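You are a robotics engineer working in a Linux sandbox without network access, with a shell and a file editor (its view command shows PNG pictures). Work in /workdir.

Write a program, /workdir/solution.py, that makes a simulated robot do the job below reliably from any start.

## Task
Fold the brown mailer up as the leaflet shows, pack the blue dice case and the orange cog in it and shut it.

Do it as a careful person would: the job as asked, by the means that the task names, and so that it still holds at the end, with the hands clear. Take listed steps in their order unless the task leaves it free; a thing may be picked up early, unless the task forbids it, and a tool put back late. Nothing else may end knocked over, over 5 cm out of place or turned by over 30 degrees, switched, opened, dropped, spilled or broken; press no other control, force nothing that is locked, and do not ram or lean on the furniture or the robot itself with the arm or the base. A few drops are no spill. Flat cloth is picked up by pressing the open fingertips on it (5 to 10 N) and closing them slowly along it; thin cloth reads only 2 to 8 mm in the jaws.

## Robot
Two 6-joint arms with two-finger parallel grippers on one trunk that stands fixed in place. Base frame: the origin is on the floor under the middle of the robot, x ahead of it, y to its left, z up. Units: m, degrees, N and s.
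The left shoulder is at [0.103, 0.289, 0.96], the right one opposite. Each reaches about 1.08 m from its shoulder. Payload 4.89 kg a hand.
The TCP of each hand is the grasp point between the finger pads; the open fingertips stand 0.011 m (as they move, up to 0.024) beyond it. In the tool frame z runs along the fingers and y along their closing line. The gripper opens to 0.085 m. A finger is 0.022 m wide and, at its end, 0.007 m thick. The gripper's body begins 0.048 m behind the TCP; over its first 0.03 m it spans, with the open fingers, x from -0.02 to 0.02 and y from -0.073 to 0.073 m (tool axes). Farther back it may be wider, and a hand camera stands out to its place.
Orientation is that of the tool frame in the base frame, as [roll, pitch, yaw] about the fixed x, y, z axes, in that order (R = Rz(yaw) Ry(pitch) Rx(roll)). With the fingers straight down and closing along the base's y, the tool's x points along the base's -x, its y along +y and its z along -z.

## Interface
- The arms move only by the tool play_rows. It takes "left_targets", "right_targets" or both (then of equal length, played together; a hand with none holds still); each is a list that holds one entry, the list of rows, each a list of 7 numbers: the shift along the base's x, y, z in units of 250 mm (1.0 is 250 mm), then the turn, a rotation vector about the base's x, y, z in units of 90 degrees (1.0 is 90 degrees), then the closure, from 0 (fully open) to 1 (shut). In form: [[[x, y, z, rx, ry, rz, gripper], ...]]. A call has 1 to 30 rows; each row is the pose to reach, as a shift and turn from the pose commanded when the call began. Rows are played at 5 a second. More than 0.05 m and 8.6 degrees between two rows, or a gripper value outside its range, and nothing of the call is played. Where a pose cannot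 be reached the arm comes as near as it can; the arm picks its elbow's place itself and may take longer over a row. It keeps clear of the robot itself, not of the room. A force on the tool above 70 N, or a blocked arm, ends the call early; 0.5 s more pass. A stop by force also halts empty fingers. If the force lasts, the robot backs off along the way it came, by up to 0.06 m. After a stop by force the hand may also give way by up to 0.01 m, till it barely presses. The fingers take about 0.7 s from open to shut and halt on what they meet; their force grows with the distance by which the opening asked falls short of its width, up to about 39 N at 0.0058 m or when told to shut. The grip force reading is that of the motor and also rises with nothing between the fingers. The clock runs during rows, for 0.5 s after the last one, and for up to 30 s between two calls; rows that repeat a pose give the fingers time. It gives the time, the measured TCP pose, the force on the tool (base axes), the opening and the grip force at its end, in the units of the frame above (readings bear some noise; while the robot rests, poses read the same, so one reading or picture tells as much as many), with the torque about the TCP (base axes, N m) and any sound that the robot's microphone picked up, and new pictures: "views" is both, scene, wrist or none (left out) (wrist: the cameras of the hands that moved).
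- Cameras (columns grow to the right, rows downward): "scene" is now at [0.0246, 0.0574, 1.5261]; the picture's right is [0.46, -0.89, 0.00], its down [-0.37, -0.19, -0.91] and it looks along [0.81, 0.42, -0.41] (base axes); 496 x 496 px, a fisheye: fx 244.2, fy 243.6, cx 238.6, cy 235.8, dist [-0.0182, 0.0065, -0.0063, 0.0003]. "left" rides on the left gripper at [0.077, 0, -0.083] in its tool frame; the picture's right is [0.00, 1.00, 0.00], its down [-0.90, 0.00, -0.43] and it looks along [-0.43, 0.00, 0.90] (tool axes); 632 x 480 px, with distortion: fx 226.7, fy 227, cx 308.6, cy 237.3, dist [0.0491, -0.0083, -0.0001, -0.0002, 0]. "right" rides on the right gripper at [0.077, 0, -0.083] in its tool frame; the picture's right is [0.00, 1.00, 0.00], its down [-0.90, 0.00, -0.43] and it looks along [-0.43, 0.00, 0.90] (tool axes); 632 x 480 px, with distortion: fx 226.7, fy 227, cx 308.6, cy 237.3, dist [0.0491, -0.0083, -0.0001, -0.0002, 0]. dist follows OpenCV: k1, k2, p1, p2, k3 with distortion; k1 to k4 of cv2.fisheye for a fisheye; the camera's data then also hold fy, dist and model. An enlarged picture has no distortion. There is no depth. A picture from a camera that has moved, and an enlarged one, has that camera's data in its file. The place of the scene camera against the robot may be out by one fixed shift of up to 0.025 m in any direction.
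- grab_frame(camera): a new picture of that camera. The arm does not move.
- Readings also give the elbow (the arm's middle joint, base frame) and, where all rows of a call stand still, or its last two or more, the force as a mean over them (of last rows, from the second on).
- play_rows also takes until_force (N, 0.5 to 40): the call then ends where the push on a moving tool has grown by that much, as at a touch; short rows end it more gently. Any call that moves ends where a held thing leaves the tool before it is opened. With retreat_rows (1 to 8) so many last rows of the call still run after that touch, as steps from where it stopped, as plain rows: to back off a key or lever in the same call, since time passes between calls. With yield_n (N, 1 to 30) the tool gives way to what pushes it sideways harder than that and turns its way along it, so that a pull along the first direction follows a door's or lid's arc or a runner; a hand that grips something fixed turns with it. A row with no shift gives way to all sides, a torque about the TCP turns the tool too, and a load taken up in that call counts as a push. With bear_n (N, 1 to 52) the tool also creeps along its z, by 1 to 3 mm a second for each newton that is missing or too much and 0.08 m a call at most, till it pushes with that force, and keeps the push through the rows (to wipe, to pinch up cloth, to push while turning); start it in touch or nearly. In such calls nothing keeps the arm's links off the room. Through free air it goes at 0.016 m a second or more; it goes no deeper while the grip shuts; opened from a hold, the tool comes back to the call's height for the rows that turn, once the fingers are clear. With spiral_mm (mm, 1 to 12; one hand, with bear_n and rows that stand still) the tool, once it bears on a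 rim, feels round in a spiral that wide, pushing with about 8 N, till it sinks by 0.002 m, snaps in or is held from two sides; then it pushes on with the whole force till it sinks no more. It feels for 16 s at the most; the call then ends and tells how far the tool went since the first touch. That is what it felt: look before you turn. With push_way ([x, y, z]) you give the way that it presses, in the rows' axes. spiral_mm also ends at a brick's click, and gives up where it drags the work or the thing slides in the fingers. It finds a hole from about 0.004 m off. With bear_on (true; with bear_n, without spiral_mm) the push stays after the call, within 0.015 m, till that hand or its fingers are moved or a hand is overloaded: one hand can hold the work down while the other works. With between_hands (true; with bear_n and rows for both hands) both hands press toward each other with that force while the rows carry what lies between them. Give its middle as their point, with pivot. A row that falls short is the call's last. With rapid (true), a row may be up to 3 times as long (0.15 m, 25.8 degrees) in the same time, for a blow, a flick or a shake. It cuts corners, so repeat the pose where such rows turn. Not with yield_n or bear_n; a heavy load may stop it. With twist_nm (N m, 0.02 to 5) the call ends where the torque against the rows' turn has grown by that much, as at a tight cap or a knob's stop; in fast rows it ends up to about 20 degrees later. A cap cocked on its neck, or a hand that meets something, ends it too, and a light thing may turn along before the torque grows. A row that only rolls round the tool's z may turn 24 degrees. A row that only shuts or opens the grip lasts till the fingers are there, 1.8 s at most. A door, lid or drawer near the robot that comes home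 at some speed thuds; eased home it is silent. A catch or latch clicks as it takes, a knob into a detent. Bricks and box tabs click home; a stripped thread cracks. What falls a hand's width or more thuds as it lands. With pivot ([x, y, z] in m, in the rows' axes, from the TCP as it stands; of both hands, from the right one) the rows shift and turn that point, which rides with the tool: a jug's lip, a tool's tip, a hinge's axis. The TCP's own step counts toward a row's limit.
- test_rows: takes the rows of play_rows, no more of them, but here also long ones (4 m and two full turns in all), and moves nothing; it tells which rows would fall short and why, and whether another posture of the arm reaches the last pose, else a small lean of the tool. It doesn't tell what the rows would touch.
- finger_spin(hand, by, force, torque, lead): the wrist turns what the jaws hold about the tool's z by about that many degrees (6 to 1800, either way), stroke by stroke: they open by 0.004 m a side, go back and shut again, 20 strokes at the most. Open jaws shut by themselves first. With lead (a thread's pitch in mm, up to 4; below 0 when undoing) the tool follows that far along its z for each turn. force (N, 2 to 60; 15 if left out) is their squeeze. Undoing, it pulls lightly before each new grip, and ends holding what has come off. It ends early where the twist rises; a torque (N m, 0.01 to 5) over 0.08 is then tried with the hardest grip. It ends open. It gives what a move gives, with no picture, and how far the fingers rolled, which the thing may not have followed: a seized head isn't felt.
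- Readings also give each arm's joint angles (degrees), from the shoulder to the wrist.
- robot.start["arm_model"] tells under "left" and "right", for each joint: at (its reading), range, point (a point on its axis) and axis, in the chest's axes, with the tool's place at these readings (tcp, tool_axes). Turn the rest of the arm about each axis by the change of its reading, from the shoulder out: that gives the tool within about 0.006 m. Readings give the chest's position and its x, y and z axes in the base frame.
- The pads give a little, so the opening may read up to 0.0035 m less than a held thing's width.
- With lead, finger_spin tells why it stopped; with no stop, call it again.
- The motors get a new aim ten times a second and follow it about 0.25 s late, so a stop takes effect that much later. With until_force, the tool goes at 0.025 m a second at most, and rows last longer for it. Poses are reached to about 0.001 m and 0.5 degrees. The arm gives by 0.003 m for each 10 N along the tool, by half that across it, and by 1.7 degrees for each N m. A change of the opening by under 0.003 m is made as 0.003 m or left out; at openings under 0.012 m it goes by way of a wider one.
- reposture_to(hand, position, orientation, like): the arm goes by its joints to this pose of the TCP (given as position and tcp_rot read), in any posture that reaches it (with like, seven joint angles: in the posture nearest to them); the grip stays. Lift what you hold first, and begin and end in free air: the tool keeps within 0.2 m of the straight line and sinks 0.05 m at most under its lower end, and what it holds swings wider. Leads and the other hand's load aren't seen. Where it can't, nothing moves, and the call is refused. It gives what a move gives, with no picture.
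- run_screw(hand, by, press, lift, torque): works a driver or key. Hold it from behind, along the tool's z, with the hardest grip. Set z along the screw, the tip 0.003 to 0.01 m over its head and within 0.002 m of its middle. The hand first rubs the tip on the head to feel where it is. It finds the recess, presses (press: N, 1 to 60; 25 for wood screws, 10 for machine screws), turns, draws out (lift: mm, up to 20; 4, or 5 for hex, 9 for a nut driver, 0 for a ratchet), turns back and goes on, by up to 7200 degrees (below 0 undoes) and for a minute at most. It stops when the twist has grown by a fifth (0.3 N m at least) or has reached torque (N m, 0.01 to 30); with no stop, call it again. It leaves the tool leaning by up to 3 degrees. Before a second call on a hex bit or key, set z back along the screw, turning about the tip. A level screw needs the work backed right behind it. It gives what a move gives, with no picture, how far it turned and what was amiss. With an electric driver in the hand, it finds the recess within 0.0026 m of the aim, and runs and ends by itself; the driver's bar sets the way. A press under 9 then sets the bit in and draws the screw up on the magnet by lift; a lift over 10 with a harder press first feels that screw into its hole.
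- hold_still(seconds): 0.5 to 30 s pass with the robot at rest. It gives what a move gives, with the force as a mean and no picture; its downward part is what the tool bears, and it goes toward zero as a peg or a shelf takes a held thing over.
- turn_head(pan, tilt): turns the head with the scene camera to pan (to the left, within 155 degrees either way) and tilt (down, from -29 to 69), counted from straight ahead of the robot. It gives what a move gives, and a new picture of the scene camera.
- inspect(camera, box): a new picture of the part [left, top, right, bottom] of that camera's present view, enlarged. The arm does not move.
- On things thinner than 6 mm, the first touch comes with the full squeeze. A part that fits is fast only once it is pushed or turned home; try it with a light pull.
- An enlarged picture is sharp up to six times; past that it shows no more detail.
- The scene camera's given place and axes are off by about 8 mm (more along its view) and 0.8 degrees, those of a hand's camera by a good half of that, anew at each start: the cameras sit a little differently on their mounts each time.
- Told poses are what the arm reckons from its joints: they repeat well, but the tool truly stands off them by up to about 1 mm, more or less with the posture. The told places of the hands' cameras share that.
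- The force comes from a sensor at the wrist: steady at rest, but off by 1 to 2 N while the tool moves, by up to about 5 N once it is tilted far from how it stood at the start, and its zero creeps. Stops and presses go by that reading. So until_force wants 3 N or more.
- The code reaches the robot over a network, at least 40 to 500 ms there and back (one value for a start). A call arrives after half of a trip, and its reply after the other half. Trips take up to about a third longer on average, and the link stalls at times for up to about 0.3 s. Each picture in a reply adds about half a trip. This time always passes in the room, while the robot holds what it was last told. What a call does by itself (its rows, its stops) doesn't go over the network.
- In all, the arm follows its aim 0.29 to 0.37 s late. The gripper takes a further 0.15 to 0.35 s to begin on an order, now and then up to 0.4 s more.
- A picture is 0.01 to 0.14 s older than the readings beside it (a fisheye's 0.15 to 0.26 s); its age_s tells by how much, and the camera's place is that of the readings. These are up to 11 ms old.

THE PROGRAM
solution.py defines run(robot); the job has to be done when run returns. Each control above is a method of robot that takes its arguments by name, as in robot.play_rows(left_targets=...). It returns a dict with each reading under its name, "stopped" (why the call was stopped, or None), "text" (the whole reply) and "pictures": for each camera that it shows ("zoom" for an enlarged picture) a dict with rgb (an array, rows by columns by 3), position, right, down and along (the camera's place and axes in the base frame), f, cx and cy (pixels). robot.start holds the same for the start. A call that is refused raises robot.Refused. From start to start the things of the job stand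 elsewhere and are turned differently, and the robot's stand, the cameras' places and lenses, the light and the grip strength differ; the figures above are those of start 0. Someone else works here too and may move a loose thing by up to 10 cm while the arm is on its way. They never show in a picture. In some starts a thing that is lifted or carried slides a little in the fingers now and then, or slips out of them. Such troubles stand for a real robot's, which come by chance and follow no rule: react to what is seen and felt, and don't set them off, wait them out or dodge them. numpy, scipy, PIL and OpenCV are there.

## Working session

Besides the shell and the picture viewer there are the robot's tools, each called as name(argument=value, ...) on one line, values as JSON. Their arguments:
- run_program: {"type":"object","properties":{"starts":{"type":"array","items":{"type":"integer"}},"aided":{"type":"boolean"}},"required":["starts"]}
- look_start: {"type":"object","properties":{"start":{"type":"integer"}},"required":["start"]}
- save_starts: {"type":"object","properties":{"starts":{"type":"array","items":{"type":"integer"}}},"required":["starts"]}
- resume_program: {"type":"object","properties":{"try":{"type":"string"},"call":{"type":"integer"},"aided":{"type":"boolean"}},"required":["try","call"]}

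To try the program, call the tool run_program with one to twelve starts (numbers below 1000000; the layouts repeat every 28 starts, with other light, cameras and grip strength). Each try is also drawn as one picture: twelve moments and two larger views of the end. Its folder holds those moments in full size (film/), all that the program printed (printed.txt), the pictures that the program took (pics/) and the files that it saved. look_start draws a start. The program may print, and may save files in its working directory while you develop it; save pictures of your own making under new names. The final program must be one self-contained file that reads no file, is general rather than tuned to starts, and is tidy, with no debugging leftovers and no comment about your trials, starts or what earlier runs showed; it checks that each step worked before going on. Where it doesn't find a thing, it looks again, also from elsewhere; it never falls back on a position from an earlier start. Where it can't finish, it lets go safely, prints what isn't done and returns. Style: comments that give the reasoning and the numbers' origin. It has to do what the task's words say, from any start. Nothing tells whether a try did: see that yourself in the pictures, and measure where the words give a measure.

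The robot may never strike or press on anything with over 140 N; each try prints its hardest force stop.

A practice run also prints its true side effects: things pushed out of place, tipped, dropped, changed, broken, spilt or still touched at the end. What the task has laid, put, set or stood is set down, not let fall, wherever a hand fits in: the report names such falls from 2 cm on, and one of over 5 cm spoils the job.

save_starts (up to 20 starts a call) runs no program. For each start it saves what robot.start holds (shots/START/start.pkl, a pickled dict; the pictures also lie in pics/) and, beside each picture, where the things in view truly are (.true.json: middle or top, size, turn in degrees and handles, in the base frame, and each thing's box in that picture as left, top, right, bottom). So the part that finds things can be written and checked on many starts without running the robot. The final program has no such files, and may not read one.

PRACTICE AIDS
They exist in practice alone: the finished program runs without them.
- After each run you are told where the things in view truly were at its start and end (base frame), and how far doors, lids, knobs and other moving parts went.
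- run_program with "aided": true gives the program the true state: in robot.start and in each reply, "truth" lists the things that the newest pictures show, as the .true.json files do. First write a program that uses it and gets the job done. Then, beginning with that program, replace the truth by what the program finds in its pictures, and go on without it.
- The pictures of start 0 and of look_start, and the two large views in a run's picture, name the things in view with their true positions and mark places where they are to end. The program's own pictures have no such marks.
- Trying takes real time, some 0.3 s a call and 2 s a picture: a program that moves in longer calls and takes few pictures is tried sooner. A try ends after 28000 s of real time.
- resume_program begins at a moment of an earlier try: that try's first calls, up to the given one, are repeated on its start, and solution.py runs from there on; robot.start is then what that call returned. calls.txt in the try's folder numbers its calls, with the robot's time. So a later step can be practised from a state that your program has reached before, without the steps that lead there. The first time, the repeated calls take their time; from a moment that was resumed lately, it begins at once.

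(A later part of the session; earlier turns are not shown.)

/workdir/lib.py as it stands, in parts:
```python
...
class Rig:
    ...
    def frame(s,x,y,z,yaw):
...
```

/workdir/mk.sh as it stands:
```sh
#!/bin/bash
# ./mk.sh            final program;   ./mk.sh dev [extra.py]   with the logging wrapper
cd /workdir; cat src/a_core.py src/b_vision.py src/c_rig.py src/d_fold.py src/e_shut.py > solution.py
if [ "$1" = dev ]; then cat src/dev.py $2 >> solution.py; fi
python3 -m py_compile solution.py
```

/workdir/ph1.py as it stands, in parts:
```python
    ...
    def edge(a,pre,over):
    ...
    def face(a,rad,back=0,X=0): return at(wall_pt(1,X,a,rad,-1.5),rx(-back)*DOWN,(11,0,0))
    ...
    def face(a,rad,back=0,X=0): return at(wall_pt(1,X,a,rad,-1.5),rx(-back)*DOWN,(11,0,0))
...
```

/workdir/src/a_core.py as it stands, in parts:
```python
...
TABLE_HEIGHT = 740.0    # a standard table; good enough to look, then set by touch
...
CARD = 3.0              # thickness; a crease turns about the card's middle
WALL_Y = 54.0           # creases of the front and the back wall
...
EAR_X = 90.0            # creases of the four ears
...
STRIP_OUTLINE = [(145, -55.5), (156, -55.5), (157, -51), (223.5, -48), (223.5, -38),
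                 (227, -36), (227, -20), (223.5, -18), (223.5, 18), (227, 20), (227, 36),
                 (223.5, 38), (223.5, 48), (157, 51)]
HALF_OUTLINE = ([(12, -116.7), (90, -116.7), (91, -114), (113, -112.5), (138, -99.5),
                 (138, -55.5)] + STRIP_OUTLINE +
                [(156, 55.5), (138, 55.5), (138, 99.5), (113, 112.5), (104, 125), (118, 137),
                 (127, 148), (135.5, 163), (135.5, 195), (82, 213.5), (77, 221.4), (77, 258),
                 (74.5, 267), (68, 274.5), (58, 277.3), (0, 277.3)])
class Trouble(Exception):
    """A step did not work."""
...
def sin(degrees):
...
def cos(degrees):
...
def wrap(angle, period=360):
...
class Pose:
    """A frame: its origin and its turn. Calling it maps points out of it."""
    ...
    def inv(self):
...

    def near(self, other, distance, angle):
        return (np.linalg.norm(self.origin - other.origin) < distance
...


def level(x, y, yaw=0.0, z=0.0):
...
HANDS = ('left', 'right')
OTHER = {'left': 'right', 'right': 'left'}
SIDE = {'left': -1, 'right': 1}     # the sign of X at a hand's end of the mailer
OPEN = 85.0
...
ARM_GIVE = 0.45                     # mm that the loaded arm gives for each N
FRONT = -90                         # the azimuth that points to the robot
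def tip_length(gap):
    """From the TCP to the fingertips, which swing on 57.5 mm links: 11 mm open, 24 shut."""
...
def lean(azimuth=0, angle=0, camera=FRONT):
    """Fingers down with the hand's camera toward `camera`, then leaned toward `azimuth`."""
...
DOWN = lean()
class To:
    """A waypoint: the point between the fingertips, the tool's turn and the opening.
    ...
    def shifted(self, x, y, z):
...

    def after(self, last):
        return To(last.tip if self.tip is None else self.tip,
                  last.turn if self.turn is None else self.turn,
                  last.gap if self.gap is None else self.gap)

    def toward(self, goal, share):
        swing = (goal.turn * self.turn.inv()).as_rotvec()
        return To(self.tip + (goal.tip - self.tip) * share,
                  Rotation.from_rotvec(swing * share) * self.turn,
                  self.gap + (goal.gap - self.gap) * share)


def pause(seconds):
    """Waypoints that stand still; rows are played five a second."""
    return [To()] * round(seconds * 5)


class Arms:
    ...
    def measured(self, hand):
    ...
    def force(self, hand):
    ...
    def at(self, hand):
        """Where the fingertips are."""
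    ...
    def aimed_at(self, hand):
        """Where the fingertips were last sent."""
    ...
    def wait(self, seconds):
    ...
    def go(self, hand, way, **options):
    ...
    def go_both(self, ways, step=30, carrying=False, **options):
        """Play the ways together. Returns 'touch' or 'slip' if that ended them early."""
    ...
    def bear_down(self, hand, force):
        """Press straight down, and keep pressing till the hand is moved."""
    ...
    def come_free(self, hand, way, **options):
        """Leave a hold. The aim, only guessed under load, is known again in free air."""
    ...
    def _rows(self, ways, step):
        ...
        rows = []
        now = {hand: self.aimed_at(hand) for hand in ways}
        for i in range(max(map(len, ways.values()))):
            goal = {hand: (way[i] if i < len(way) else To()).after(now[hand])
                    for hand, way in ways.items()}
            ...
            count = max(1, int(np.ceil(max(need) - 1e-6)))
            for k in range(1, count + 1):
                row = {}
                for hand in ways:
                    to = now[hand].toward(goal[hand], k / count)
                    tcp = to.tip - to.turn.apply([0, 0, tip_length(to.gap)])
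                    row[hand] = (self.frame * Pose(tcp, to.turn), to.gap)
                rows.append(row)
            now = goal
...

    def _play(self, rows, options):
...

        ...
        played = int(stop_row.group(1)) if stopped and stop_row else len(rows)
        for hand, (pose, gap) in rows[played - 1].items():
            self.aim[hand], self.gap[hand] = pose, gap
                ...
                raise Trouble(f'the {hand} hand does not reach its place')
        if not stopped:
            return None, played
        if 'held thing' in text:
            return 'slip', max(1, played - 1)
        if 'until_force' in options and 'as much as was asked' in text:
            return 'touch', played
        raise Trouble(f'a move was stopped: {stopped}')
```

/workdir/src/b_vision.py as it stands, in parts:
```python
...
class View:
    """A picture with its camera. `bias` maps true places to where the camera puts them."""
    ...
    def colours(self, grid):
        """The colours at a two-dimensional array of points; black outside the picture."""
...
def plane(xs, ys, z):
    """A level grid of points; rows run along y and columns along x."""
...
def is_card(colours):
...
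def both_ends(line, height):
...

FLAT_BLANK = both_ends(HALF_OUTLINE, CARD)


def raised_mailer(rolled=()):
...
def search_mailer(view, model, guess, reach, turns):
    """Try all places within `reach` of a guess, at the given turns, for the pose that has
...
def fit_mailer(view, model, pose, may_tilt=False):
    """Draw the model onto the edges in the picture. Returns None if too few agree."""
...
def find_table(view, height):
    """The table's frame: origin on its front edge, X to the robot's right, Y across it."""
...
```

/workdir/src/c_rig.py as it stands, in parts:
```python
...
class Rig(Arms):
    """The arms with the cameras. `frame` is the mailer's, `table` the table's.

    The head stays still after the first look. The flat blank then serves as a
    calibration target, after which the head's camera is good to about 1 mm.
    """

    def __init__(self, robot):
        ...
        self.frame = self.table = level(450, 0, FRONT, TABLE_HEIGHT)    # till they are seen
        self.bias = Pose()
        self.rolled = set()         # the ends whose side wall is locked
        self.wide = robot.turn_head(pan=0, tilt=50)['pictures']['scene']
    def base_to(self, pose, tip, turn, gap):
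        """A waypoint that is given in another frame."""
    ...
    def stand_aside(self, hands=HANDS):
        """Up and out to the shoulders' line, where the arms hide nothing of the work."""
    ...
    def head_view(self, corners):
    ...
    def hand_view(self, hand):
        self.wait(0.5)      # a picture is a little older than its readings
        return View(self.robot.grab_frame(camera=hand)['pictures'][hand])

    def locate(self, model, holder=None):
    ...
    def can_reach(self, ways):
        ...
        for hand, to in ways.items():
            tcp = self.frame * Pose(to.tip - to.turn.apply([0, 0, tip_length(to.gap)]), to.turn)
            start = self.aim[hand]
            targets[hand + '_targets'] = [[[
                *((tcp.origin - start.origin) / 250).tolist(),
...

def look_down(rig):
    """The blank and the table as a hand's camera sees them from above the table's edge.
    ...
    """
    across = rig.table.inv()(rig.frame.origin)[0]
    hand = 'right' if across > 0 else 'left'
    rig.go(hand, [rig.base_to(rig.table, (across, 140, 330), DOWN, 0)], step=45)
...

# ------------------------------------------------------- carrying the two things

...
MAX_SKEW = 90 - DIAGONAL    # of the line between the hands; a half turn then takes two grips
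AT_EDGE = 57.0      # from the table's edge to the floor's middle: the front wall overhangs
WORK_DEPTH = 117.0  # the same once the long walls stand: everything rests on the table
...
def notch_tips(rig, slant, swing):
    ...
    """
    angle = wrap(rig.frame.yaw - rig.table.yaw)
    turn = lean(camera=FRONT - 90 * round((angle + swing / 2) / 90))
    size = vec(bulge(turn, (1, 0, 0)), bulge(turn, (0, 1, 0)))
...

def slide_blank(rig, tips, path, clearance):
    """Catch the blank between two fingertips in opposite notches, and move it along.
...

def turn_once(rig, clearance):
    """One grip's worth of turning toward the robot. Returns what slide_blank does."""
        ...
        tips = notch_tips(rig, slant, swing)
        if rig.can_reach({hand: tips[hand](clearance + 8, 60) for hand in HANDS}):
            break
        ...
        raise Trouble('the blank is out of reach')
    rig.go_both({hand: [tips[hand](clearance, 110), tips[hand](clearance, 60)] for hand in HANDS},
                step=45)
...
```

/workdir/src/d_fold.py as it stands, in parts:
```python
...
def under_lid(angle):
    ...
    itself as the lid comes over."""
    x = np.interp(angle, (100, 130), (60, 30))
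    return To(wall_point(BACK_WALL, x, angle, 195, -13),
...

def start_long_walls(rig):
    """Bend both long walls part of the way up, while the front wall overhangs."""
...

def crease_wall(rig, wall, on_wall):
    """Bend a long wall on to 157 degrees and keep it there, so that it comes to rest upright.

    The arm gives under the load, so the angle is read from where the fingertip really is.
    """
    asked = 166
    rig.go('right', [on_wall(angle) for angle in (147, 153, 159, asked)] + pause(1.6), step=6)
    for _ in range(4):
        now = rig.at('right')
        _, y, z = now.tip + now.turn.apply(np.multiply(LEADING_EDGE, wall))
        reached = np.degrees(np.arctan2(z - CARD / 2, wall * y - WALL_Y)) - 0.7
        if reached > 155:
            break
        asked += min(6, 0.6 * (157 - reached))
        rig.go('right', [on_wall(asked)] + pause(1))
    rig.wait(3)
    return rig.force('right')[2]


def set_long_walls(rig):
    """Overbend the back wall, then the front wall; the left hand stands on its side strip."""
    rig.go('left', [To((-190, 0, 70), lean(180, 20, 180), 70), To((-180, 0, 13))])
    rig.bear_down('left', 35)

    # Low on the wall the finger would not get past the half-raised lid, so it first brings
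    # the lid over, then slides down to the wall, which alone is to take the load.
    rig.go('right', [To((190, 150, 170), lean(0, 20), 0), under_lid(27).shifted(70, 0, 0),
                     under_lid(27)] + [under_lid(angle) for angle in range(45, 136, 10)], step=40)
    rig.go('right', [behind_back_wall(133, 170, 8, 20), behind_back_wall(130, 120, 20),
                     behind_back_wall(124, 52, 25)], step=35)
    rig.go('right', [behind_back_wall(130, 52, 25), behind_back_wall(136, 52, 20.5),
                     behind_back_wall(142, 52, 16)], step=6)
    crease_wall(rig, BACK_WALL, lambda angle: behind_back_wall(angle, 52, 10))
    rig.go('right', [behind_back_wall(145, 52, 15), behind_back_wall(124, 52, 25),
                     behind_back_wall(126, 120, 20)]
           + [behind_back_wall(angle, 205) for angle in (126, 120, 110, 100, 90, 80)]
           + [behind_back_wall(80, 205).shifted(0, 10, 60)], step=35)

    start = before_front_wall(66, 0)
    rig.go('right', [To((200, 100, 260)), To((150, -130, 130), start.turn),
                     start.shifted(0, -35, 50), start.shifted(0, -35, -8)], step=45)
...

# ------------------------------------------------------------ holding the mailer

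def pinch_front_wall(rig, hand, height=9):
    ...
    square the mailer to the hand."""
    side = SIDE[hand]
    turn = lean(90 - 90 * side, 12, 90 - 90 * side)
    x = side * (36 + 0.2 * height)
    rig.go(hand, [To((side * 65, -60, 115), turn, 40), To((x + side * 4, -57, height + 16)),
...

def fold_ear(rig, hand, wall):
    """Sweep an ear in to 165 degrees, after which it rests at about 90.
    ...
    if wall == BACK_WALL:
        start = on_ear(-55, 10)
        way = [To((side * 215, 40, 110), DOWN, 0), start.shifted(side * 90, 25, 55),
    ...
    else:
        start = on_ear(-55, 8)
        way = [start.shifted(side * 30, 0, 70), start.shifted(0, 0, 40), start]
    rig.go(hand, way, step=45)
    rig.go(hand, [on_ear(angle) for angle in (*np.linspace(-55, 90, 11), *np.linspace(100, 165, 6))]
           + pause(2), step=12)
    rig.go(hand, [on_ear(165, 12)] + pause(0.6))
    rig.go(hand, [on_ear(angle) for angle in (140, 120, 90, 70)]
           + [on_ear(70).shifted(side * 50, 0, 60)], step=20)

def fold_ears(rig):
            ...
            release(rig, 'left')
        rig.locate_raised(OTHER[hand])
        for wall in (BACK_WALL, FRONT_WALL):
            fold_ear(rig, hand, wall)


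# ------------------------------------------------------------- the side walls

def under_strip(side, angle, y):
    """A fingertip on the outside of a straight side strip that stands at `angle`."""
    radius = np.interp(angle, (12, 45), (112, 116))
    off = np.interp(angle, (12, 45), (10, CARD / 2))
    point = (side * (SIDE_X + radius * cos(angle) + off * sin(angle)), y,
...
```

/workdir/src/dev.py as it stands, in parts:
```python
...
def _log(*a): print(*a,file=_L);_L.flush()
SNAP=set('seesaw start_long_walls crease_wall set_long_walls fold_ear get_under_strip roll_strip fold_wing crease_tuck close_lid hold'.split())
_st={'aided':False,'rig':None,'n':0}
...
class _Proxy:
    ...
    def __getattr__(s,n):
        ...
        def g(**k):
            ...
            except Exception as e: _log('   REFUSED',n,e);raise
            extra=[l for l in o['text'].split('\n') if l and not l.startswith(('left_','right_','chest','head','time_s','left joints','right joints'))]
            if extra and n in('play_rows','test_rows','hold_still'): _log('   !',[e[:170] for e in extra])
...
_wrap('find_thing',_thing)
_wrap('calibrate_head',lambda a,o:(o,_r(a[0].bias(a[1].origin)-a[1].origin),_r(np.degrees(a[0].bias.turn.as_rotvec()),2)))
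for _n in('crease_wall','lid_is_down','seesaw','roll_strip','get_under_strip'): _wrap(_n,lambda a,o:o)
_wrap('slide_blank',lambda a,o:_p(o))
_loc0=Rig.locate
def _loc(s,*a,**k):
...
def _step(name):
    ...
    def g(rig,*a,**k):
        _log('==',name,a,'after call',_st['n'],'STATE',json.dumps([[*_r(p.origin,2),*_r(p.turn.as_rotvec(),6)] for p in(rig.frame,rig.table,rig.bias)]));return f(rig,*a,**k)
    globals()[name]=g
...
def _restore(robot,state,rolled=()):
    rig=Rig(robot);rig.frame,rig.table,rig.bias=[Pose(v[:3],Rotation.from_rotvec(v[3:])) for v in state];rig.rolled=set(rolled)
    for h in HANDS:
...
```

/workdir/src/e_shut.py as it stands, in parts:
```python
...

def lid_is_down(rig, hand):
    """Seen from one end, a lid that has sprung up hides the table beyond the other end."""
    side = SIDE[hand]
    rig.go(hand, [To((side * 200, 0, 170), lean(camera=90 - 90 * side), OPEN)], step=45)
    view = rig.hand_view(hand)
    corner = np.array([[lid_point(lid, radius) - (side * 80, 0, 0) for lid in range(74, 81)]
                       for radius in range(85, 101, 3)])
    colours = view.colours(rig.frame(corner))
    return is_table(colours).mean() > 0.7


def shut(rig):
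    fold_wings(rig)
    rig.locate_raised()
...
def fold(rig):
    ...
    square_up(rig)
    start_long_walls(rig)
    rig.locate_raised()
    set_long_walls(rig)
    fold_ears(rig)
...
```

```bash
cd /workdir; python3 - <<'E'
def sub(s,a,b):
    assert s.count(a)==1,(s.count(a),a);return s.replace(a,b)
def between(s,a,b,new):
    i=s.index(a);j=s.index(b,i);return s[:i]+new+s[j:]
p='src/a_core.py';s=open(p).read()
s=between(s,'    def after(self, last):','    def toward','''    def after(self, last):
        tip, gap = self.tip, last.gap if self.gap is None else self.gap
        if tip is None:
            # Jaws open later than the arm moves, so it does not follow the receding tips.
            recede = max(0, tip_length(last.gap) - tip_length(gap))
            tip = last.tip - last.turn.apply([0, 0, recede])
        return To(tip, last.turn if self.turn is None else self.turn, gap)

''')
s=between(s,'        for hand, (pose, gap) in rows[played - 1].items():','        if not stopped:\n','''        touched = bool(stopped) and 'as much as was asked' in text
        for hand, (pose, gap) in rows[played - 1].items():
            now, load = self.measured(hand), np.array(self.reply[hand + '_contact_force'])
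            self.gap[hand] = gap
            if touched:     # the aim stays on the row's line
                before = rows[played - 2][hand][0] if played > 1 else self.aim[hand]
                line = pose.origin - before.origin
                share = (now.origin - pose.origin) @ line / max(line @ line, 1e-9)
                self.aim[hand] = Pose(pose.origin + share * line, pose.turn)
            elif stopped:
                self.aim[hand] = now
            elif 'bear_n' in options:
                self.aim[hand] = Pose(now.origin - ARM_GIVE * load, now.turn)
            elif np.linalg.norm(now.origin - pose.origin) > 15 + ARM_GIVE * np.linalg.norm(load):
                self.aim[hand] = now
                raise Trouble(f'the {hand} hand does not reach its place')
            else:
                # Rows count from the last aim, so an error in it would stay for good.
                # In free air it is drawn toward where the hand is, which scatters a little.
                self.aim[hand] = pose.toward(now, 0.35 if np.linalg.norm(load) < 2 else 0)
''')
s=sub(s,'''        if 'until_force' in options and 'as much as was asked' in text:
''','''        if touched:
''')
s=sub(s,'''    def near(self, other, distance, angle):''','''    def toward(self, goal, share):
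        swing = (goal.turn * self.turn.inv()).as_rotvec()
        return Pose(self.origin + (goal.origin - self.origin) * share,
                    Rotation.from_rotvec(swing * share) * self.turn)

    def near(self, other, distance, angle):''')
s=between(s,'''    def toward(self, goal, share):
        swing = (goal.turn * self.turn.inv()).as_rotvec()
        return To(''','\n\ndef pause','''    def toward(self, goal, share):
        pose = Pose(self.tip, self.turn).toward(Pose(goal.tip, goal.turn), share)
        return To(pose.origin, pose.turn, self.gap + (goal.gap - self.gap) * share)

    @property
    def tcp(self):
        return Pose(self.tip - self.turn.apply([0, 0, tip_length(self.gap)]), self.turn)
''')
s=sub(s,'''                    tcp = to.tip - to.turn.apply([0, 0, tip_length(to.gap)])
                    row[hand] = (self.frame * Pose(tcp, to.turn), to.gap)
''','''                    row[hand] = (self.frame * to.tcp, to.gap)
''')
open(p,'w').write(s)

p='src/c_rig.py';s=open(p).read()
s=sub(s,'''    The head stays still after the first look. The flat blank then serves as a
    calibration target, after which the head's camera is good to about 1 mm.
''','''    The head stays still after the first look. The flat blank then serves as a
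    calibration target, after which all three cameras are good to 1 or 2 mm.
''')
s=sub(s,'''        self.bias = Pose()
        self.rolled''','''        self.bias = Pose()          # the error of the head's camera
        self.mount = dict.fromkeys(HANDS, Pose())   # that of a hand's, in its tool frame
        self.rolled''')
s=sub(s,'''        return View(self.robot.grab_frame(camera=hand)['pictures'][hand])
''','''        tool = self.measured(hand)
        return View(self.robot.grab_frame(camera=hand)['pictures'][hand],
                    tool * self.mount[hand] * tool.inv())
''')
s=sub(s,'''            tcp = self.frame * Pose(to.tip - to.turn.apply([0, 0, tip_length(to.gap)]), to.turn)
            start = self.aim[hand]
''','''            tcp, start = self.frame * to.tcp, self.aim[hand]
''')
s=between(s,'def look_down(rig):','# ------------------------------------------------------- carrying','''def seen_blank(view, guess):
    """The flat blank near a guess, tilted and raised as the camera's error makes it seem."""
    found = search_mailer(view, FLAT_BLANK, guess, 140, range(-40, 41, 4))
    return fit_mailer(view, FLAT_BLANK, found, may_tilt=True)


def look_down(rig, hand):
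    """Two looks at the blank with the wrist turned opposite ways: (tool, picture, pose) each."""
    across = rig.table.inv()(rig.frame.origin)[0]
    rig.mount[hand] = Pose()
    looks = []
    for camera in (FRONT - 90, FRONT + 90):
        spot = (across / 2, 140, 330)
        way = [rig.base_to(rig.table, spot, turn, 0) for turn in (DOWN, lean(camera=camera))]
        rig.go(hand, way if looks else way[1:], step=45)
        view = rig.hand_view(hand)
        looks.append((rig.measured(hand), view.picture, seen_blank(view, rig.frame)))
    rig.stand_aside([hand])
    return looks


def calibrate(rig):
    """Measure the blank and the table's edge, and take the error out of all cameras.

    A hand camera's error turns with the wrist, so it drops out of the mean of two opposite
    looks. Returns False unless both hands and the head agree on the blank.
    """
    looks = {hand: look_down(rig, hand) for hand in HANDS}
    if not all(seen for hand in HANDS for _, _, seen in looks[hand]):
        return False
    left, right = (one[2].toward(other[2], 0.5) for one, other in looks.values())
    middle = left.toward(right, 0.5)
    blank = level(*middle.origin[:2], middle.yaw, rig.table.origin[2])
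    rig.frame = blank
    by_head = seen_blank(rig.mailer_view(330), blank)
    if (by_head is None or np.linalg.norm((left.origin - right.origin)[:2]) > 6
            or not by_head.near(blank, 60, 4)):
        return False

    # From above the table's edge is a clean line; the head also sees its front face.
    edges_seen = []
    for hand in HANDS:
        mounts = []
        for tool, picture, seen in looks[hand]:
            bias = seen * blank.inv()
            mounts.append(tool.inv() * bias * tool)
            edges_seen.append(find_table(View(picture, bias), blank.origin[2]))
        rig.mount[hand] = mounts[0].toward(mounts[1], 0.5)
    edges_seen = sorted(filter(None, edges_seen), key=lambda edge: edge.origin[0])
    if not edges_seen:
        return False
    rig.table = edges_seen[len(edges_seen) // 2]
    rig.bias = rig.bias * by_head * blank.inv()
    return True


def survey(rig):
    """Find the table and the blank: roughly with the head, then with the hands' cameras."""
    for attempt in attempts(4, 'the flat mailer is not to be seen'):
        rig.stand_aside()
        view = rig.head_view(level(0, 0, FRONT, TABLE_HEIGHT)(
            plane((-560 - 60 * attempt, 0, 560 + 60 * attempt), (230, 1150), 0)))
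        rig.table = find_table(view, rig.table.origin[2]) or rig.table
        rig.frame = search_mailer(view, FLAT_BLANK, rig.table * level(0, 260), 340,
                                  range(0, 360, 4))
        if calibrate(rig):
            return


''')
s=between(s,'def slide_blank','def turn_once','''def slide_blank(rig, tips, path):
    """Catch the blank between two fingertips in opposite notches, and move it along.

    Pressing on it would slip, but this holds it by its shape, and also centres it.
    """
    def both(clearance, heights, **options):
        rig.go_both({hand: [tips[hand](clearance, heights[hand])] for hand in HANDS}, **options)

    both(NOTCH_ROOM, dict.fromkeys(HANDS, 9))
    touch = {}
    for hand in HANDS:
        if rig.go(hand, [tips[hand](NOTCH_ROOM, -7)], step=3, until_force=5):
            touch[hand] = rig.at(hand).tip[2]
    if not touch:
        raise Trouble('the table is not felt beside the blank')
    # The tips brush the table, so that they can't ride up on the card. One that is out
    # past the table's edge stays just above it.
    table = min(touch.values())
    depth = {hand: min(touch.get(hand, np.inf), table + 1.5) - 1 for hand in HANDS}
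    # They close along X first, or one could catch at the step in the strip's edge.
    for clearance in (NOTCH_ROOM, (2, NOTCH_ROOM), 0.4):
        both(clearance, depth, step=6)
    grip = {hand: tips[hand](0.4, depth[hand]) for hand in HANDS}
    rig.go_both({hand: [rig.base_to(pose, grip[hand].tip, grip[hand].turn, 0) for pose in path]
                 for hand in HANDS}, step=14)
    rig.frame = path[-1]
    both(5, depth)
    both(8, dict.fromkeys(HANDS, 60))
    rig.stand_aside()
    rig.table.origin[2] = rig.frame.origin[2] = rig.frame.origin[2] + np.mean(
        [min(z, table + 1.5) for z in touch.values()])


def hover(rig, tips):
    """Bring the tips over the notches. Returns whether the blank has stayed meanwhile."""
    rig.go_both({hand: [tips[hand](NOTCH_ROOM, z) for z in (110, 60)] for hand in HANDS}, step=45)
    expected = rig.frame
    rig.locate(FLAT_BLANK)
    return rig.frame.near(expected, 8, 3)


''')
s=between(s,'def turn_once','    angle = wrap(rig.frame.yaw - rig.table.yaw)\n    way','''def turn_once(rig):
    """One grip's worth of turning toward the robot."""
''')
s=sub(s,'tips[hand](clearance + 8, 60) for hand in HANDS}):','tips[hand](NOTCH_ROOM + 8, 60) for hand in HANDS}):')
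s=s[:s.index("    rig.go_both({hand: [tips[hand](clearance, 110)")]+'''    if hover(rig, tips):
        slide_blank(rig, tips, [turning_spot(rig, angle + swing * share)
                                for share in np.linspace(0, 1, 2 + int(abs(swing) / 6))])


def square_up(rig):
    """Turn the blank with its front wall to the robot, and calibrate once more on it there."""
    for _ in attempts(7, 'the blank could not be turned'):
        turn_once(rig)
        rig.stand_aside()
        rig.locate(FLAT_BLANK)
        if rig.frame.near(turning_spot(rig, 0), 15, 4) and calibrate(rig):
            return


def push_to_edge(rig, depth):
    """Slide the flat blank out till the front wall's crease lies over the table's edge."""
    for _ in attempts(5, 'the blank could not be slid to the edge'):
        rig.locate(FLAT_BLANK)
        across, inward, _ = rig.table.inv()(rig.frame.origin)
        # The crease's ends, 90 mm out, shift by 3 mm for 2 degrees.
        if abs(across) < 20 and rig.frame.near(rig.table * level(across, depth), 3, 2):
            return
        tips = notch_tips(rig, 1, 0)
        if hover(rig, tips):
            slide_blank(rig, tips, [rig.table * level(0, depth)])
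        rig.stand_aside()
'''
s=s.replace("across, inward, _ = rig.table.inv()(rig.frame.origin)\n        # The crease","across = rig.table.inv()(rig.frame.origin)[0]\n        # The crease")
s=sub(s,'''    both(8, dict.fromkeys(HANDS, 60))
    rig.stand_aside()
''','''    both(8, dict.fromkeys(HANDS, 60))
''')
s=sub(s,"AT_EDGE = 57.0 ","NOTCH_ROOM = 13.0   # between a fingertip that comes down and the card\nAT_EDGE = 57.0 ")
open(p,'w').write(s)

p='src/b_vision.py';s=open(p).read()
s=sub(s,'''FLAT_BLANK = both_ends(HALF_OUTLINE, CARD)
''','''FLAT_BLANK = both_ends(HALF_OUTLINE, CARD)
FLAT_STRIPS = both_ends(STRIP_OUTLINE, CARD)
''')
open(p,'w').write(s)

p='src/e_shut.py';s=open(p).read()
s=between(s,'def lid_is_down','def shut(rig)','''def lid_is_down(rig, hand):
    """Seen along the box, a lid that is up by 8 degrees, or a tuck that has come down
    outside, shows where there should be bare table."""
    side, toward_end = SIDE[hand], 90 - 90 * SIDE[hand]
    rig.go(hand, [To((side * 150, -40, 160), lean(toward_end, 30, toward_end), OPEN)], step=45)
    view = rig.hand_view(hand)
    over_lid = plane(-side * np.arange(74.0, 83, 2), np.arange(-46.0, -30, 2), 80)
    before_wall = plane(np.arange(-20.0, 20, 4), np.arange(-74.0, -66, 2), 22)
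    return all(is_card(view.colours(rig.frame(spot))).mean() < 0.3
               for spot in (over_lid, before_wall))


''')
s=sub(s,"    start_long_walls(rig)\n    rig.locate_raised()\n","    start_long_walls(rig)\n    rig.locate(FLAT_STRIPS)\n")
open(p,'w').write(s)
p='src/dev.py';s=open(p).read()
s=sub(s,"\n_wrap('slide_blank',lambda a,o:_p(o))","")
s=between(s,"_wrap('calibrate_head'","for _n in('crease_wall'","""_wrap('calibrate',lambda a,o:(o,_p(a[0].frame),_p(a[0].table),[(_r(m([0,0,100])-[0,0,100]),_r(np.degrees(m.turn.as_rotvec()),2)) for m in a[0].mount.values()]))
""")
s=sub(s,"in(rig.frame,rig.table,rig.bias)]","in(rig.frame,rig.table,rig.bias,*rig.mount.values())]")
s=sub(s,"rig.frame,rig.table,rig.bias=[Pose(v[:3],Rotation.from_rotvec(v[3:])) for v in state];","rig.frame,rig.table,rig.bias,*m=[Pose(v[:3],Rotation.from_rotvec(v[3:])) for v in state];rig.mount.update(zip(HANDS,m));")
s=sub(s,"if l and not l.startswith(('left_',","if l and not l.startswith(('stops so far','left_',")
open(p,'w').write(s)
E
grep "== set_long" runs/033_start16/log.txt; cat > /tmp/x.py <<'E'
def experiment(robot):
    rig=_restore(robot,STATE);_st['rig']=rig;SNAP.add('experiment')
    rig.go('left', [To((-190, 0, 70), lean(180, 20, 180), 70), To((-180, 0, 13))])
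    rig.bear_down('left', 35)
    for w in [To((190, 150, 170), lean(0, 20), 0), under_lid(27).shifted(70, 0, 0),under_lid(27).shifted(35, 0, 0),under_lid(27).shifted(20, 0, 0),
                     under_lid(27),under_lid(33),under_lid(39),under_lid(45),under_lid(55),under_lid(65)]:
        rig.go('right',[w],step=40)
E
echo "STATE=$(grep '== set_long' runs/033_start16/log.txt | sed 's/.*STATE //')" >> /tmp/x.py; ./mk.sh dev /tmp/x.py
```

```text
== set_long_walls () after call 91 STATE [[555.96, 4.59, 739.56, 0.0, 0.0, -1.585333], [505.49, 2.52, 739.56, 0.0, 0.0, -1.566793], [-3.8, -1.24, -8.74, -0.003157, 0.00041, -0.022494]]
```

resume_program(try="033_start16", call=91, aided=true)

```text
start 16: the program ran to its end; ended at 156 s after 25 calls; force stops 0; side effects: pm box flap is still touched; pm box left inner is still touched; picture: runs/034_start16/film.png
truly, at the start (base frame, m): brown mailer middle [0.708, -0.007, 0.741], turned -172.0 degrees; blue dice case middle [0.606, -0.416, 0.749], turned -178.0 degrees; brown mailer inside top [0.708, -0.011, 0.743], turned -172.0 degrees; orange cog middle [0.878, 0.375, 0.748], turned 168.0 degrees; brown mailer right front ear middle [0.584, 0.061, 0.741], turned to -0.0 degrees (shut 90.0, open 0.0); brown mailer front wall middle [0.696, 0.077, 0.741], turned to 0.0 degrees (shut 90.0, open 0.0); brown mailer right outer wall middle [0.584, -0.024, 0.741], turned to -0.0 degrees (shut 90.0, open 0.0); brown mailer left front ear middle [0.809, 0.091, 0.741], turned to -0.0 degrees (shut 90.0, open 0.0); brown mailer right wall top middle [0.549, -0.029, 0.741], turned to -0.0 degrees (shut 90.0, open 0.0); brown mailer right inner wall middle [0.515, -0.034, 0.741], turned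 to -0.0 degrees (shut 90.0, open 0.0); brown mailer right lid wing middle [0.626, -0.19, 0.741], turned to 0.0 degrees (shut 90.0, open 0.0); brown mailer right back ear middle [0.606, -0.106, 0.741], turned to 0.0 degrees (shut 90.0, open 0.0); brown mailer left outer wall middle [0.831, 0.01, 0.741], turned to -0.0 degrees (shut 90.0, open 0.0); brown mailer back wall middle [0.719, -0.092, 0.741], turned to -0.0 degrees (shut 90.0, open 0.0); brown mailer left wall top middle [0.866, 0.014, 0.741], turned to 0.0 degrees (shut 90.0, open 0.0); brown mailer lid middle [0.731, -0.175, 0.741], turned to -0.0 degrees (shut 90.0, open 0.0)
truly, at the end (base frame, m): brown mailer middle [0.563, 0.006, 0.748], turned -90.0 degrees; blue dice case middle [0.606, -0.416, 0.749], turned -178.0 degrees; brown mailer inside top [0.567, 0.007, 0.749], turned -90.0 degrees; orange cog middle [0.732, 0.447, 0.748], turned 168.0 degrees; brown mailer left inner wall middle [0.562, 0.2, 0.741], turned to 0.7 degrees (shut 90.0, open 0.0); brown mailer left wall top middle [0.562, 0.166, 0.741], turned to 0.8 degrees (shut 90.0, open 0.0); brown mailer left outer wall middle [0.562, 0.131, 0.742], turned to 1.5 degrees (shut 90.0, open 0.0); brown mailer right lid wing middle [0.666, -0.093, 0.858], turned to 0.0 degrees (shut 90.0, open 0.0); brown mailer tuck flap middle [0.694, 0.016, 0.927], turned to 1.4 degrees (shut 90.0, open 0.0); brown mailer left front ear middle [0.492, 0.121, 0.767], turned to -1.4 degrees (shut 90.0, open 0.0); brown mailer left back ear middle [0.63, 0.122, 0.769], turned to 0.0 degrees (shut 90.0, open 0.0); brown mailer lid middle [0.665, 0.012, 0.853], turned to 5.3 degrees (shut 90.0, open 0.0); brown mailer left lid wing middle [0.665, 0.117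, 0.847], turned to 0.0 degrees (shut 90.0, open 0.0); brown mailer right back ear middle [0.631, -0.105, 0.78], turned to -0.0 degrees (shut 90.0, open 0.0); brown mailer back wall middle [0.631, 0.008, 0.776], turned to 62.9 degrees (shut 90.0, open 0.0); brown mailer front wall middle [0.492, 0.007, 0.774], turned to 57.9 degrees (shut 90.0, open 0.0)
truly, parts that move: brown mailer right front ear turns from 90 (shut) to 0 (open) degrees: -0 at the start, -0 to -0 on the way, 0 at the end; brown mailer front wall turns from 90 (shut) to 0 (open) degrees: 0 at the start, -2.9 to 115.6 on the way, 57.9 at the end; brown mailer right outer wall turns from 90 (shut) to 0 (open) degrees: -0 at the start, -0 to -0 on the way, 0 at the end; brown mailer left front ear turns from 90 (shut) to 0 (open) degrees: -0 at the start, -2.4 to 0.1 on the way, -1.4 at the end; brown mailer right wall top turns from 90 (shut) to 0 (open) degrees: -0 at the start, -0 to -0 on the way, 0 at the end; brown mailer right inner wall turns from 90 (shut) to 0 (open) degrees: -0 at the start, -0 to -0 on the way, 0 at the end; brown mailer right lid wing turns from 90 (shut) to 0 (open) degrees: 0 at the start, 0 to 0 on the way, 0 at the end; brown mailer right back ear turns from 90 (shut) to 0 (open) degrees: 0 at the start, 0 to 0.2 on the way, -0 at the end
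```

```bash
cd /workdir; ./lg.py 034_start16; ls runs/034_start16/pics | tail -4; python3 mont.py /tmp/m.png 4 300 $(ls runs/034_start16/pics/*zoom.png | tail -8)
```

```text
2 experiment:1594 | l [-179.4,0.5,12.9] F[-0.4,0.2,0.8] w70.1
   # BW=31 FW=58 LFE=-2 m[-2,7,1]/1
4 experiment:1595 | l [-179.3,1.7,4.8] F[4.8,-3.3,36.5] w73.2
   #  m[-2,7,2]/1
6 experiment:1598 | r [190.6,149.2,170.4] F[-0.9,-0.8,0.6] w0.0
   # TF=1 m[-2,7,2]/1
8 experiment:1598 | r [130.6,233.4,79] F[-1.5,-1.4,0.7] w0.0
   #  m[-2,7,2]/1
10 experiment:1598 | r [95.6,233.7,79.2] F[-1.5,-1.1,0.8] w0.0
   #  m[-2,7,2]/1
12 experiment:1598 | r [80.7,233.2,79.2] F[-1.1,-1.4,0.6] w0.0
   #  m[-2,7,2]/1
14 experiment:1598 | r [60.6,234.3,78.7] F[-1.4,-1.3,0.8] w0.0
   #  m[-2,7,2]/1
16 experiment:1598 | r [60.5,224.2,96.7] F[-1.4,-1.3,0.3] w0.0
   # BW=37 m[-2,7,2]/1
18 experiment:1598 | r [59.8,213.7,114.3] F[-1.3,-1.4,-0.1] w0.0
   # BW=41 L=1 m[-2,7,3]/1/t1
20 experiment:1598 | r [60,201.1,130.6] F[-1.4,-0.6,0.6] w0.0
   # BW=46 L=2 LFE=-1 LOW=1 m[-2,7,5]/1/t2
22 experiment:1598 | r [60.3,176.9,153.6] F[-1.8,-0.8,0.4] w0.0
   # BW=54 L=4 m[-2,7,6]/1/t2
24 experiment:1598 | r [60.2,148.3,172.5] F[-1.5,-0.9,0.3] w0.0
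   # BW=63 L=5 LOW=2 m[-2,7,8]/1/t3
136_zoom.json
136_zoom.png
138_zoom.json
138_zoom.png
```

View /tmp/m.png

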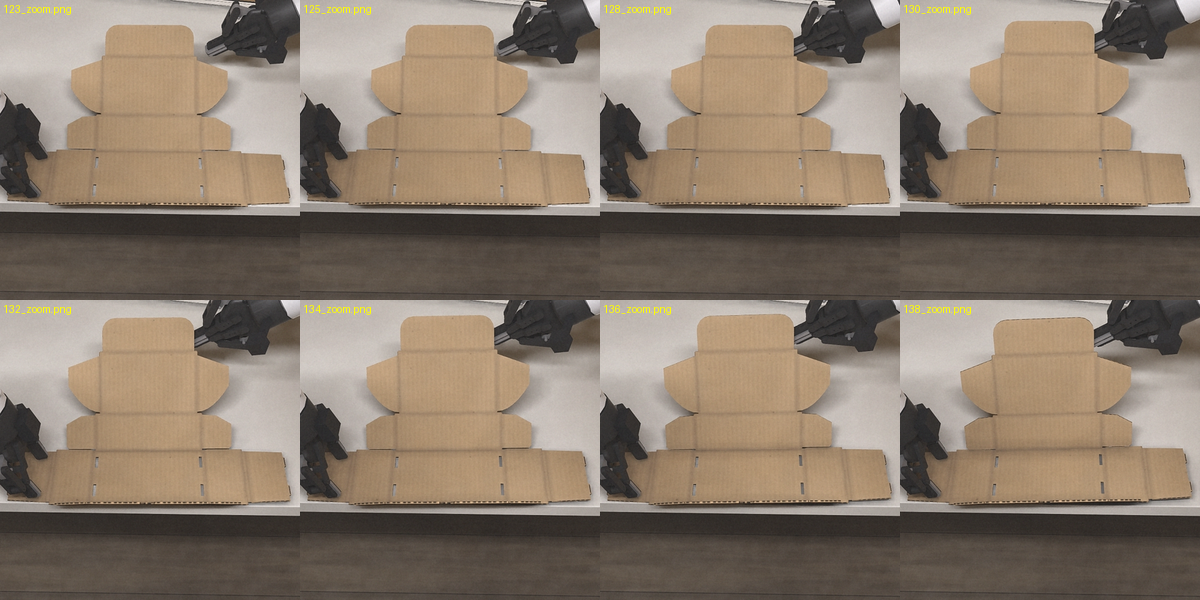

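```bash
cd /workdir; cat > ed.py <<'E'
class F:
    def __init__(s,p): s.p='/workdir/src/'+p+'.py';s.s=open(s.p).read()
    def sub(s,a,b):
        assert s.s.count(a)==1,(s.s.count(a),a);s.s=s.s.replace(a,b);return s
    def cut(s,a,b,new):
        assert s.s.count(a)==1,(s.s.count(a),a)
        i=s.s.index(a);j=s.s.index(b,i) if b else len(s.s);s.s=s.s[:i]+new+s.s[j:];return s
    def save(s): open(s.p,'w').write(s.s)
E
python3 - <<'E'
from ed import F
f=F('a_core')
f.sub('''        now = {hand: self.aimed_at(hand) for hand in ways}
''','''        now = {hand: self.aimed_at(hand) for hand in ways}
        stride = np.zeros((len(ways), 3))
''')
f.sub('''            for k in range(1, count + 1):
''','''            # The arm lags by up to two rows and would cut a fast corner, so it waits there.
            last, stride = stride, np.array([goal[h].tip - now[h].tip for h in ways]) / count
            jolt = np.minimum(*np.linalg.norm([last, stride - last], axis=-1)).max()
            rows += rows[-1:] * int(jolt // 14)
            for k in range(1, count + 1):
''')
f.save()
f=F('d_fold')
f.sub("x = np.interp(angle, (100, 130), (60, 30))","x = np.interp(angle, (25, 45, 100, 130), (60, 48, 48, 30))")
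f.cut('def start_long_walls','def crease_wall','''def lift_front_wall(rig, press):
    """Drag the overhanging front wall up by its rim, with the flank `press` mm into it, then
    push it over. Returns whether the wall came along: it pushes back with about 4 N."""
    beside = before_front_wall(0, 40, press=-12)
    rig.go('right', [To((150, -130, 110), beside.turn), beside.shifted(0, 0, 40), beside], step=45)
    rig.go('right', [before_front_wall(angle, 40, press) for angle in range(0, 31, 5)], step=6)
    rig.go('right', [before_front_wall(angle, 40, press * max(0, 2 - angle / 30))
                     for angle in range(40, 121, 10)] + pause(0.6), step=12)
    loaded = rig.force('right')
    rig.go('right', [before_front_wall(angle, 40) for angle in (100, 80, 66)]
           + [before_front_wall(66, 40).shifted(20, -25, 0), To((150, -130, 110))] + pause(0.6),
           step=25)
    return (rig.force('right') - loaded)[1] > 1.5


def start_long_walls(rig):
    """Bend both long walls part of the way up, while the front wall overhangs."""
    def lift_holder():
        rig.come_free('left', [To((-45, 12, 25)), To((-90, -5, 70)), To((-200, -5, 110))])

    for attempt in attempts(3, 'the back wall could not be raised'):
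        push_to_edge(rig, AT_EDGE - 5 * attempt)
        if seesaw(rig):
            break
        lift_holder()
        rig.stand_aside()
    for attempt in attempts(3, 'the front wall could not be raised'):
        if lift_front_wall(rig, 3 + 2 * attempt):
            break
        rig.locate(FLAT_STRIPS, 'left')
    lift_holder()


''')
f.cut('def crease_wall','# ------------------------------------------------------------ holding','''def crease_wall(rig, wall, on_wall):
    """Bend a long wall on to 159 degrees and keep it there, so that it comes to rest upright.

    The arm gives under the load, so the angle is read from where the fingertip really is.
    Returns whether the wall was under the finger, which then bears about 20 N.
    """
    asked = 166
    rig.go('right', [on_wall(angle) for angle in (147, 153, 159, asked)] + pause(1.6), step=6)
    for _ in range(4):
        now = rig.at('right')
        _, y, z = now.tip + now.turn.apply(np.multiply(LEADING_EDGE, wall))
        reached = np.degrees(np.arctan2(z - CARD / 2, wall * y - WALL_Y)) - 0.7
        if reached > 157:
            break
        asked += min(6, 0.6 * (159.5 - reached))
        rig.go('right', [on_wall(asked)] + pause(1))
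    rig.wait(3)
    return rig.force('right')[2] > 6


def set_back_wall(rig, under):
    """Low on the wall the finger would not get past the half-raised lid. So it first brings
    the lid over, from the angle `under`, then slides down to the wall, which takes the load."""
    rig.go('right', [To((190, 150, 170), lean(0, 20), 0), under_lid(under).shifted(70, 0, 0),
                     under_lid(under)], step=40)
    rig.go('right', [under_lid(angle) for angle in range(35, 136, 10)], step=35)
    rig.go('right', [behind_back_wall(133, 170, 8, 20), behind_back_wall(130, 120, 20),
                     behind_back_wall(124, 52, 25)], step=35)
    rig.go('right', [behind_back_wall(130, 52, 25), behind_back_wall(136, 52, 20.5),
                     behind_back_wall(142, 52, 16)], step=6)
    creased = crease_wall(rig, BACK_WALL, lambda angle: behind_back_wall(angle, 52, 10))
    rig.go('right', [behind_back_wall(145, 52, 15), behind_back_wall(124, 52, 25),
                     behind_back_wall(126, 120, 20)]
           + [behind_back_wall(angle, 205) for angle in (126, 120, 110, 100, 90, 80)]
           + [behind_back_wall(80, 205).shifted(0, 10, 60), To((200, 100, 260))], step=35)
    return creased


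def set_front_wall(rig, lower):
    """The finger comes in under the leaning wall, `lower` mm below where it will bear."""
    start = before_front_wall(66, 0)
    rig.go('right', [To((150, -130, 130), start.turn), start.shifted(0, -45, 50),
                     start.shifted(0, -45, -lower), start.shifted(0, -20, -lower)], step=45)
    rig.go('right', [before_front_wall(angle, 0) for angle in range(70, 141, 10)], step=12)
    creased = crease_wall(rig, FRONT_WALL, lambda angle: before_front_wall(angle, 0))
    rig.go('right', [before_front_wall(angle, 0) for angle in range(150, 69, -20)]
           + [before_front_wall(70, 0).shifted(30, -20, 70), To((230, -60, 150), DOWN)], step=25)
    return creased


def set_long_walls(rig):
    """Overbend the back wall, then the front wall; the left hand stands on its side strip."""
    rig.locate(FLAT_STRIPS)
    rig.go('left', [To((-190, 0, 70), lean(180, 20, 180), 70), To((-180, 0, 13))])
    rig.bear_down('left', 38)
    for attempt in attempts(3, 'the back wall could not be set upright'):
        if set_back_wall(rig, 23 - 4 * attempt):
            break
    for attempt in attempts(3, 'the front wall could not be set upright'):
        if set_front_wall(rig, 8 + 12 * attempt):
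            break
    rig.come_free('left', [To((-185, 0, 30)), To((-230, -30, 150))])


''')
f.cut('def fold_ear(rig','    side = SIDE[hand]\n\n    def on_ear','''def fold_ear(rig, hand, wall, first):
    """Sweep an ear in from the angle `first` to 165 degrees, after which it rests at about 90."""
''')
f.sub("start = on_ear(-55, 10)","start = on_ear(first, 10)").sub("start = on_ear(-55, 8)","start = on_ear(first, 8)").sub("np.linspace(-55, 90, 11)","np.linspace(first, 90, 11)")
f.cut('''        rig.locate_raised(OTHER[hand])
        for wall''','\n\n# ------------------------------------------------------------- the side walls','''        for wall in (BACK_WALL, FRONT_WALL):
            # Overbending a wall has left its ears bent back by about 40 degrees.
            spots = np.array([[(SIDE[hand] * (EAR_X + r * cos(40)), wall * (WALL_Y + r * sin(40)), z)
                               for r in range(30, 45, 2)] for z in range(8, 21, 3)])
            for attempt in attempts(3, f'an ear at the {hand} end could not be folded in'):
                rig.locate_raised(OTHER[hand])
                fold_ear(rig, hand, wall, -55 - 12 * attempt)
                if rig.has_left(spots):
                    break
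''')
f.sub("+ [on_ear(70).shifted(side * 50, 0, 60)], step=20)","+ [on_ear(70).shifted(side * 50, 0, 60), on_ear(70).shifted(side * 110, 0, 110)], step=20)")
f.sub('''    rig.go(hand, [on_ear(165, 12)] + pause(0.6))
''','')
f.save()
f=F('e_shut');f.sub("    rig.locate(FLAT_STRIPS)\n","");f.save()
f=F('dev');f.sub("'seesaw start_long_walls crease_wall set_long_walls ","'seesaw lift_front_wall crease_wall set_back_wall set_front_wall set_long_walls ").sub("('crease_wall','lid_is_down',","('crease_wall','lift_front_wall','lid_is_down',")
f.sub("_loc0=Rig.locate","""_hl0=Rig.has_left
def _hl(s,p):
    o=_hl0(s,p);_log('  > has_left',o);return o
Rig.has_left=_hl
_loc0=Rig.locate""");f.save()
E
./mk.sh dev
```

```text
(no output)
```

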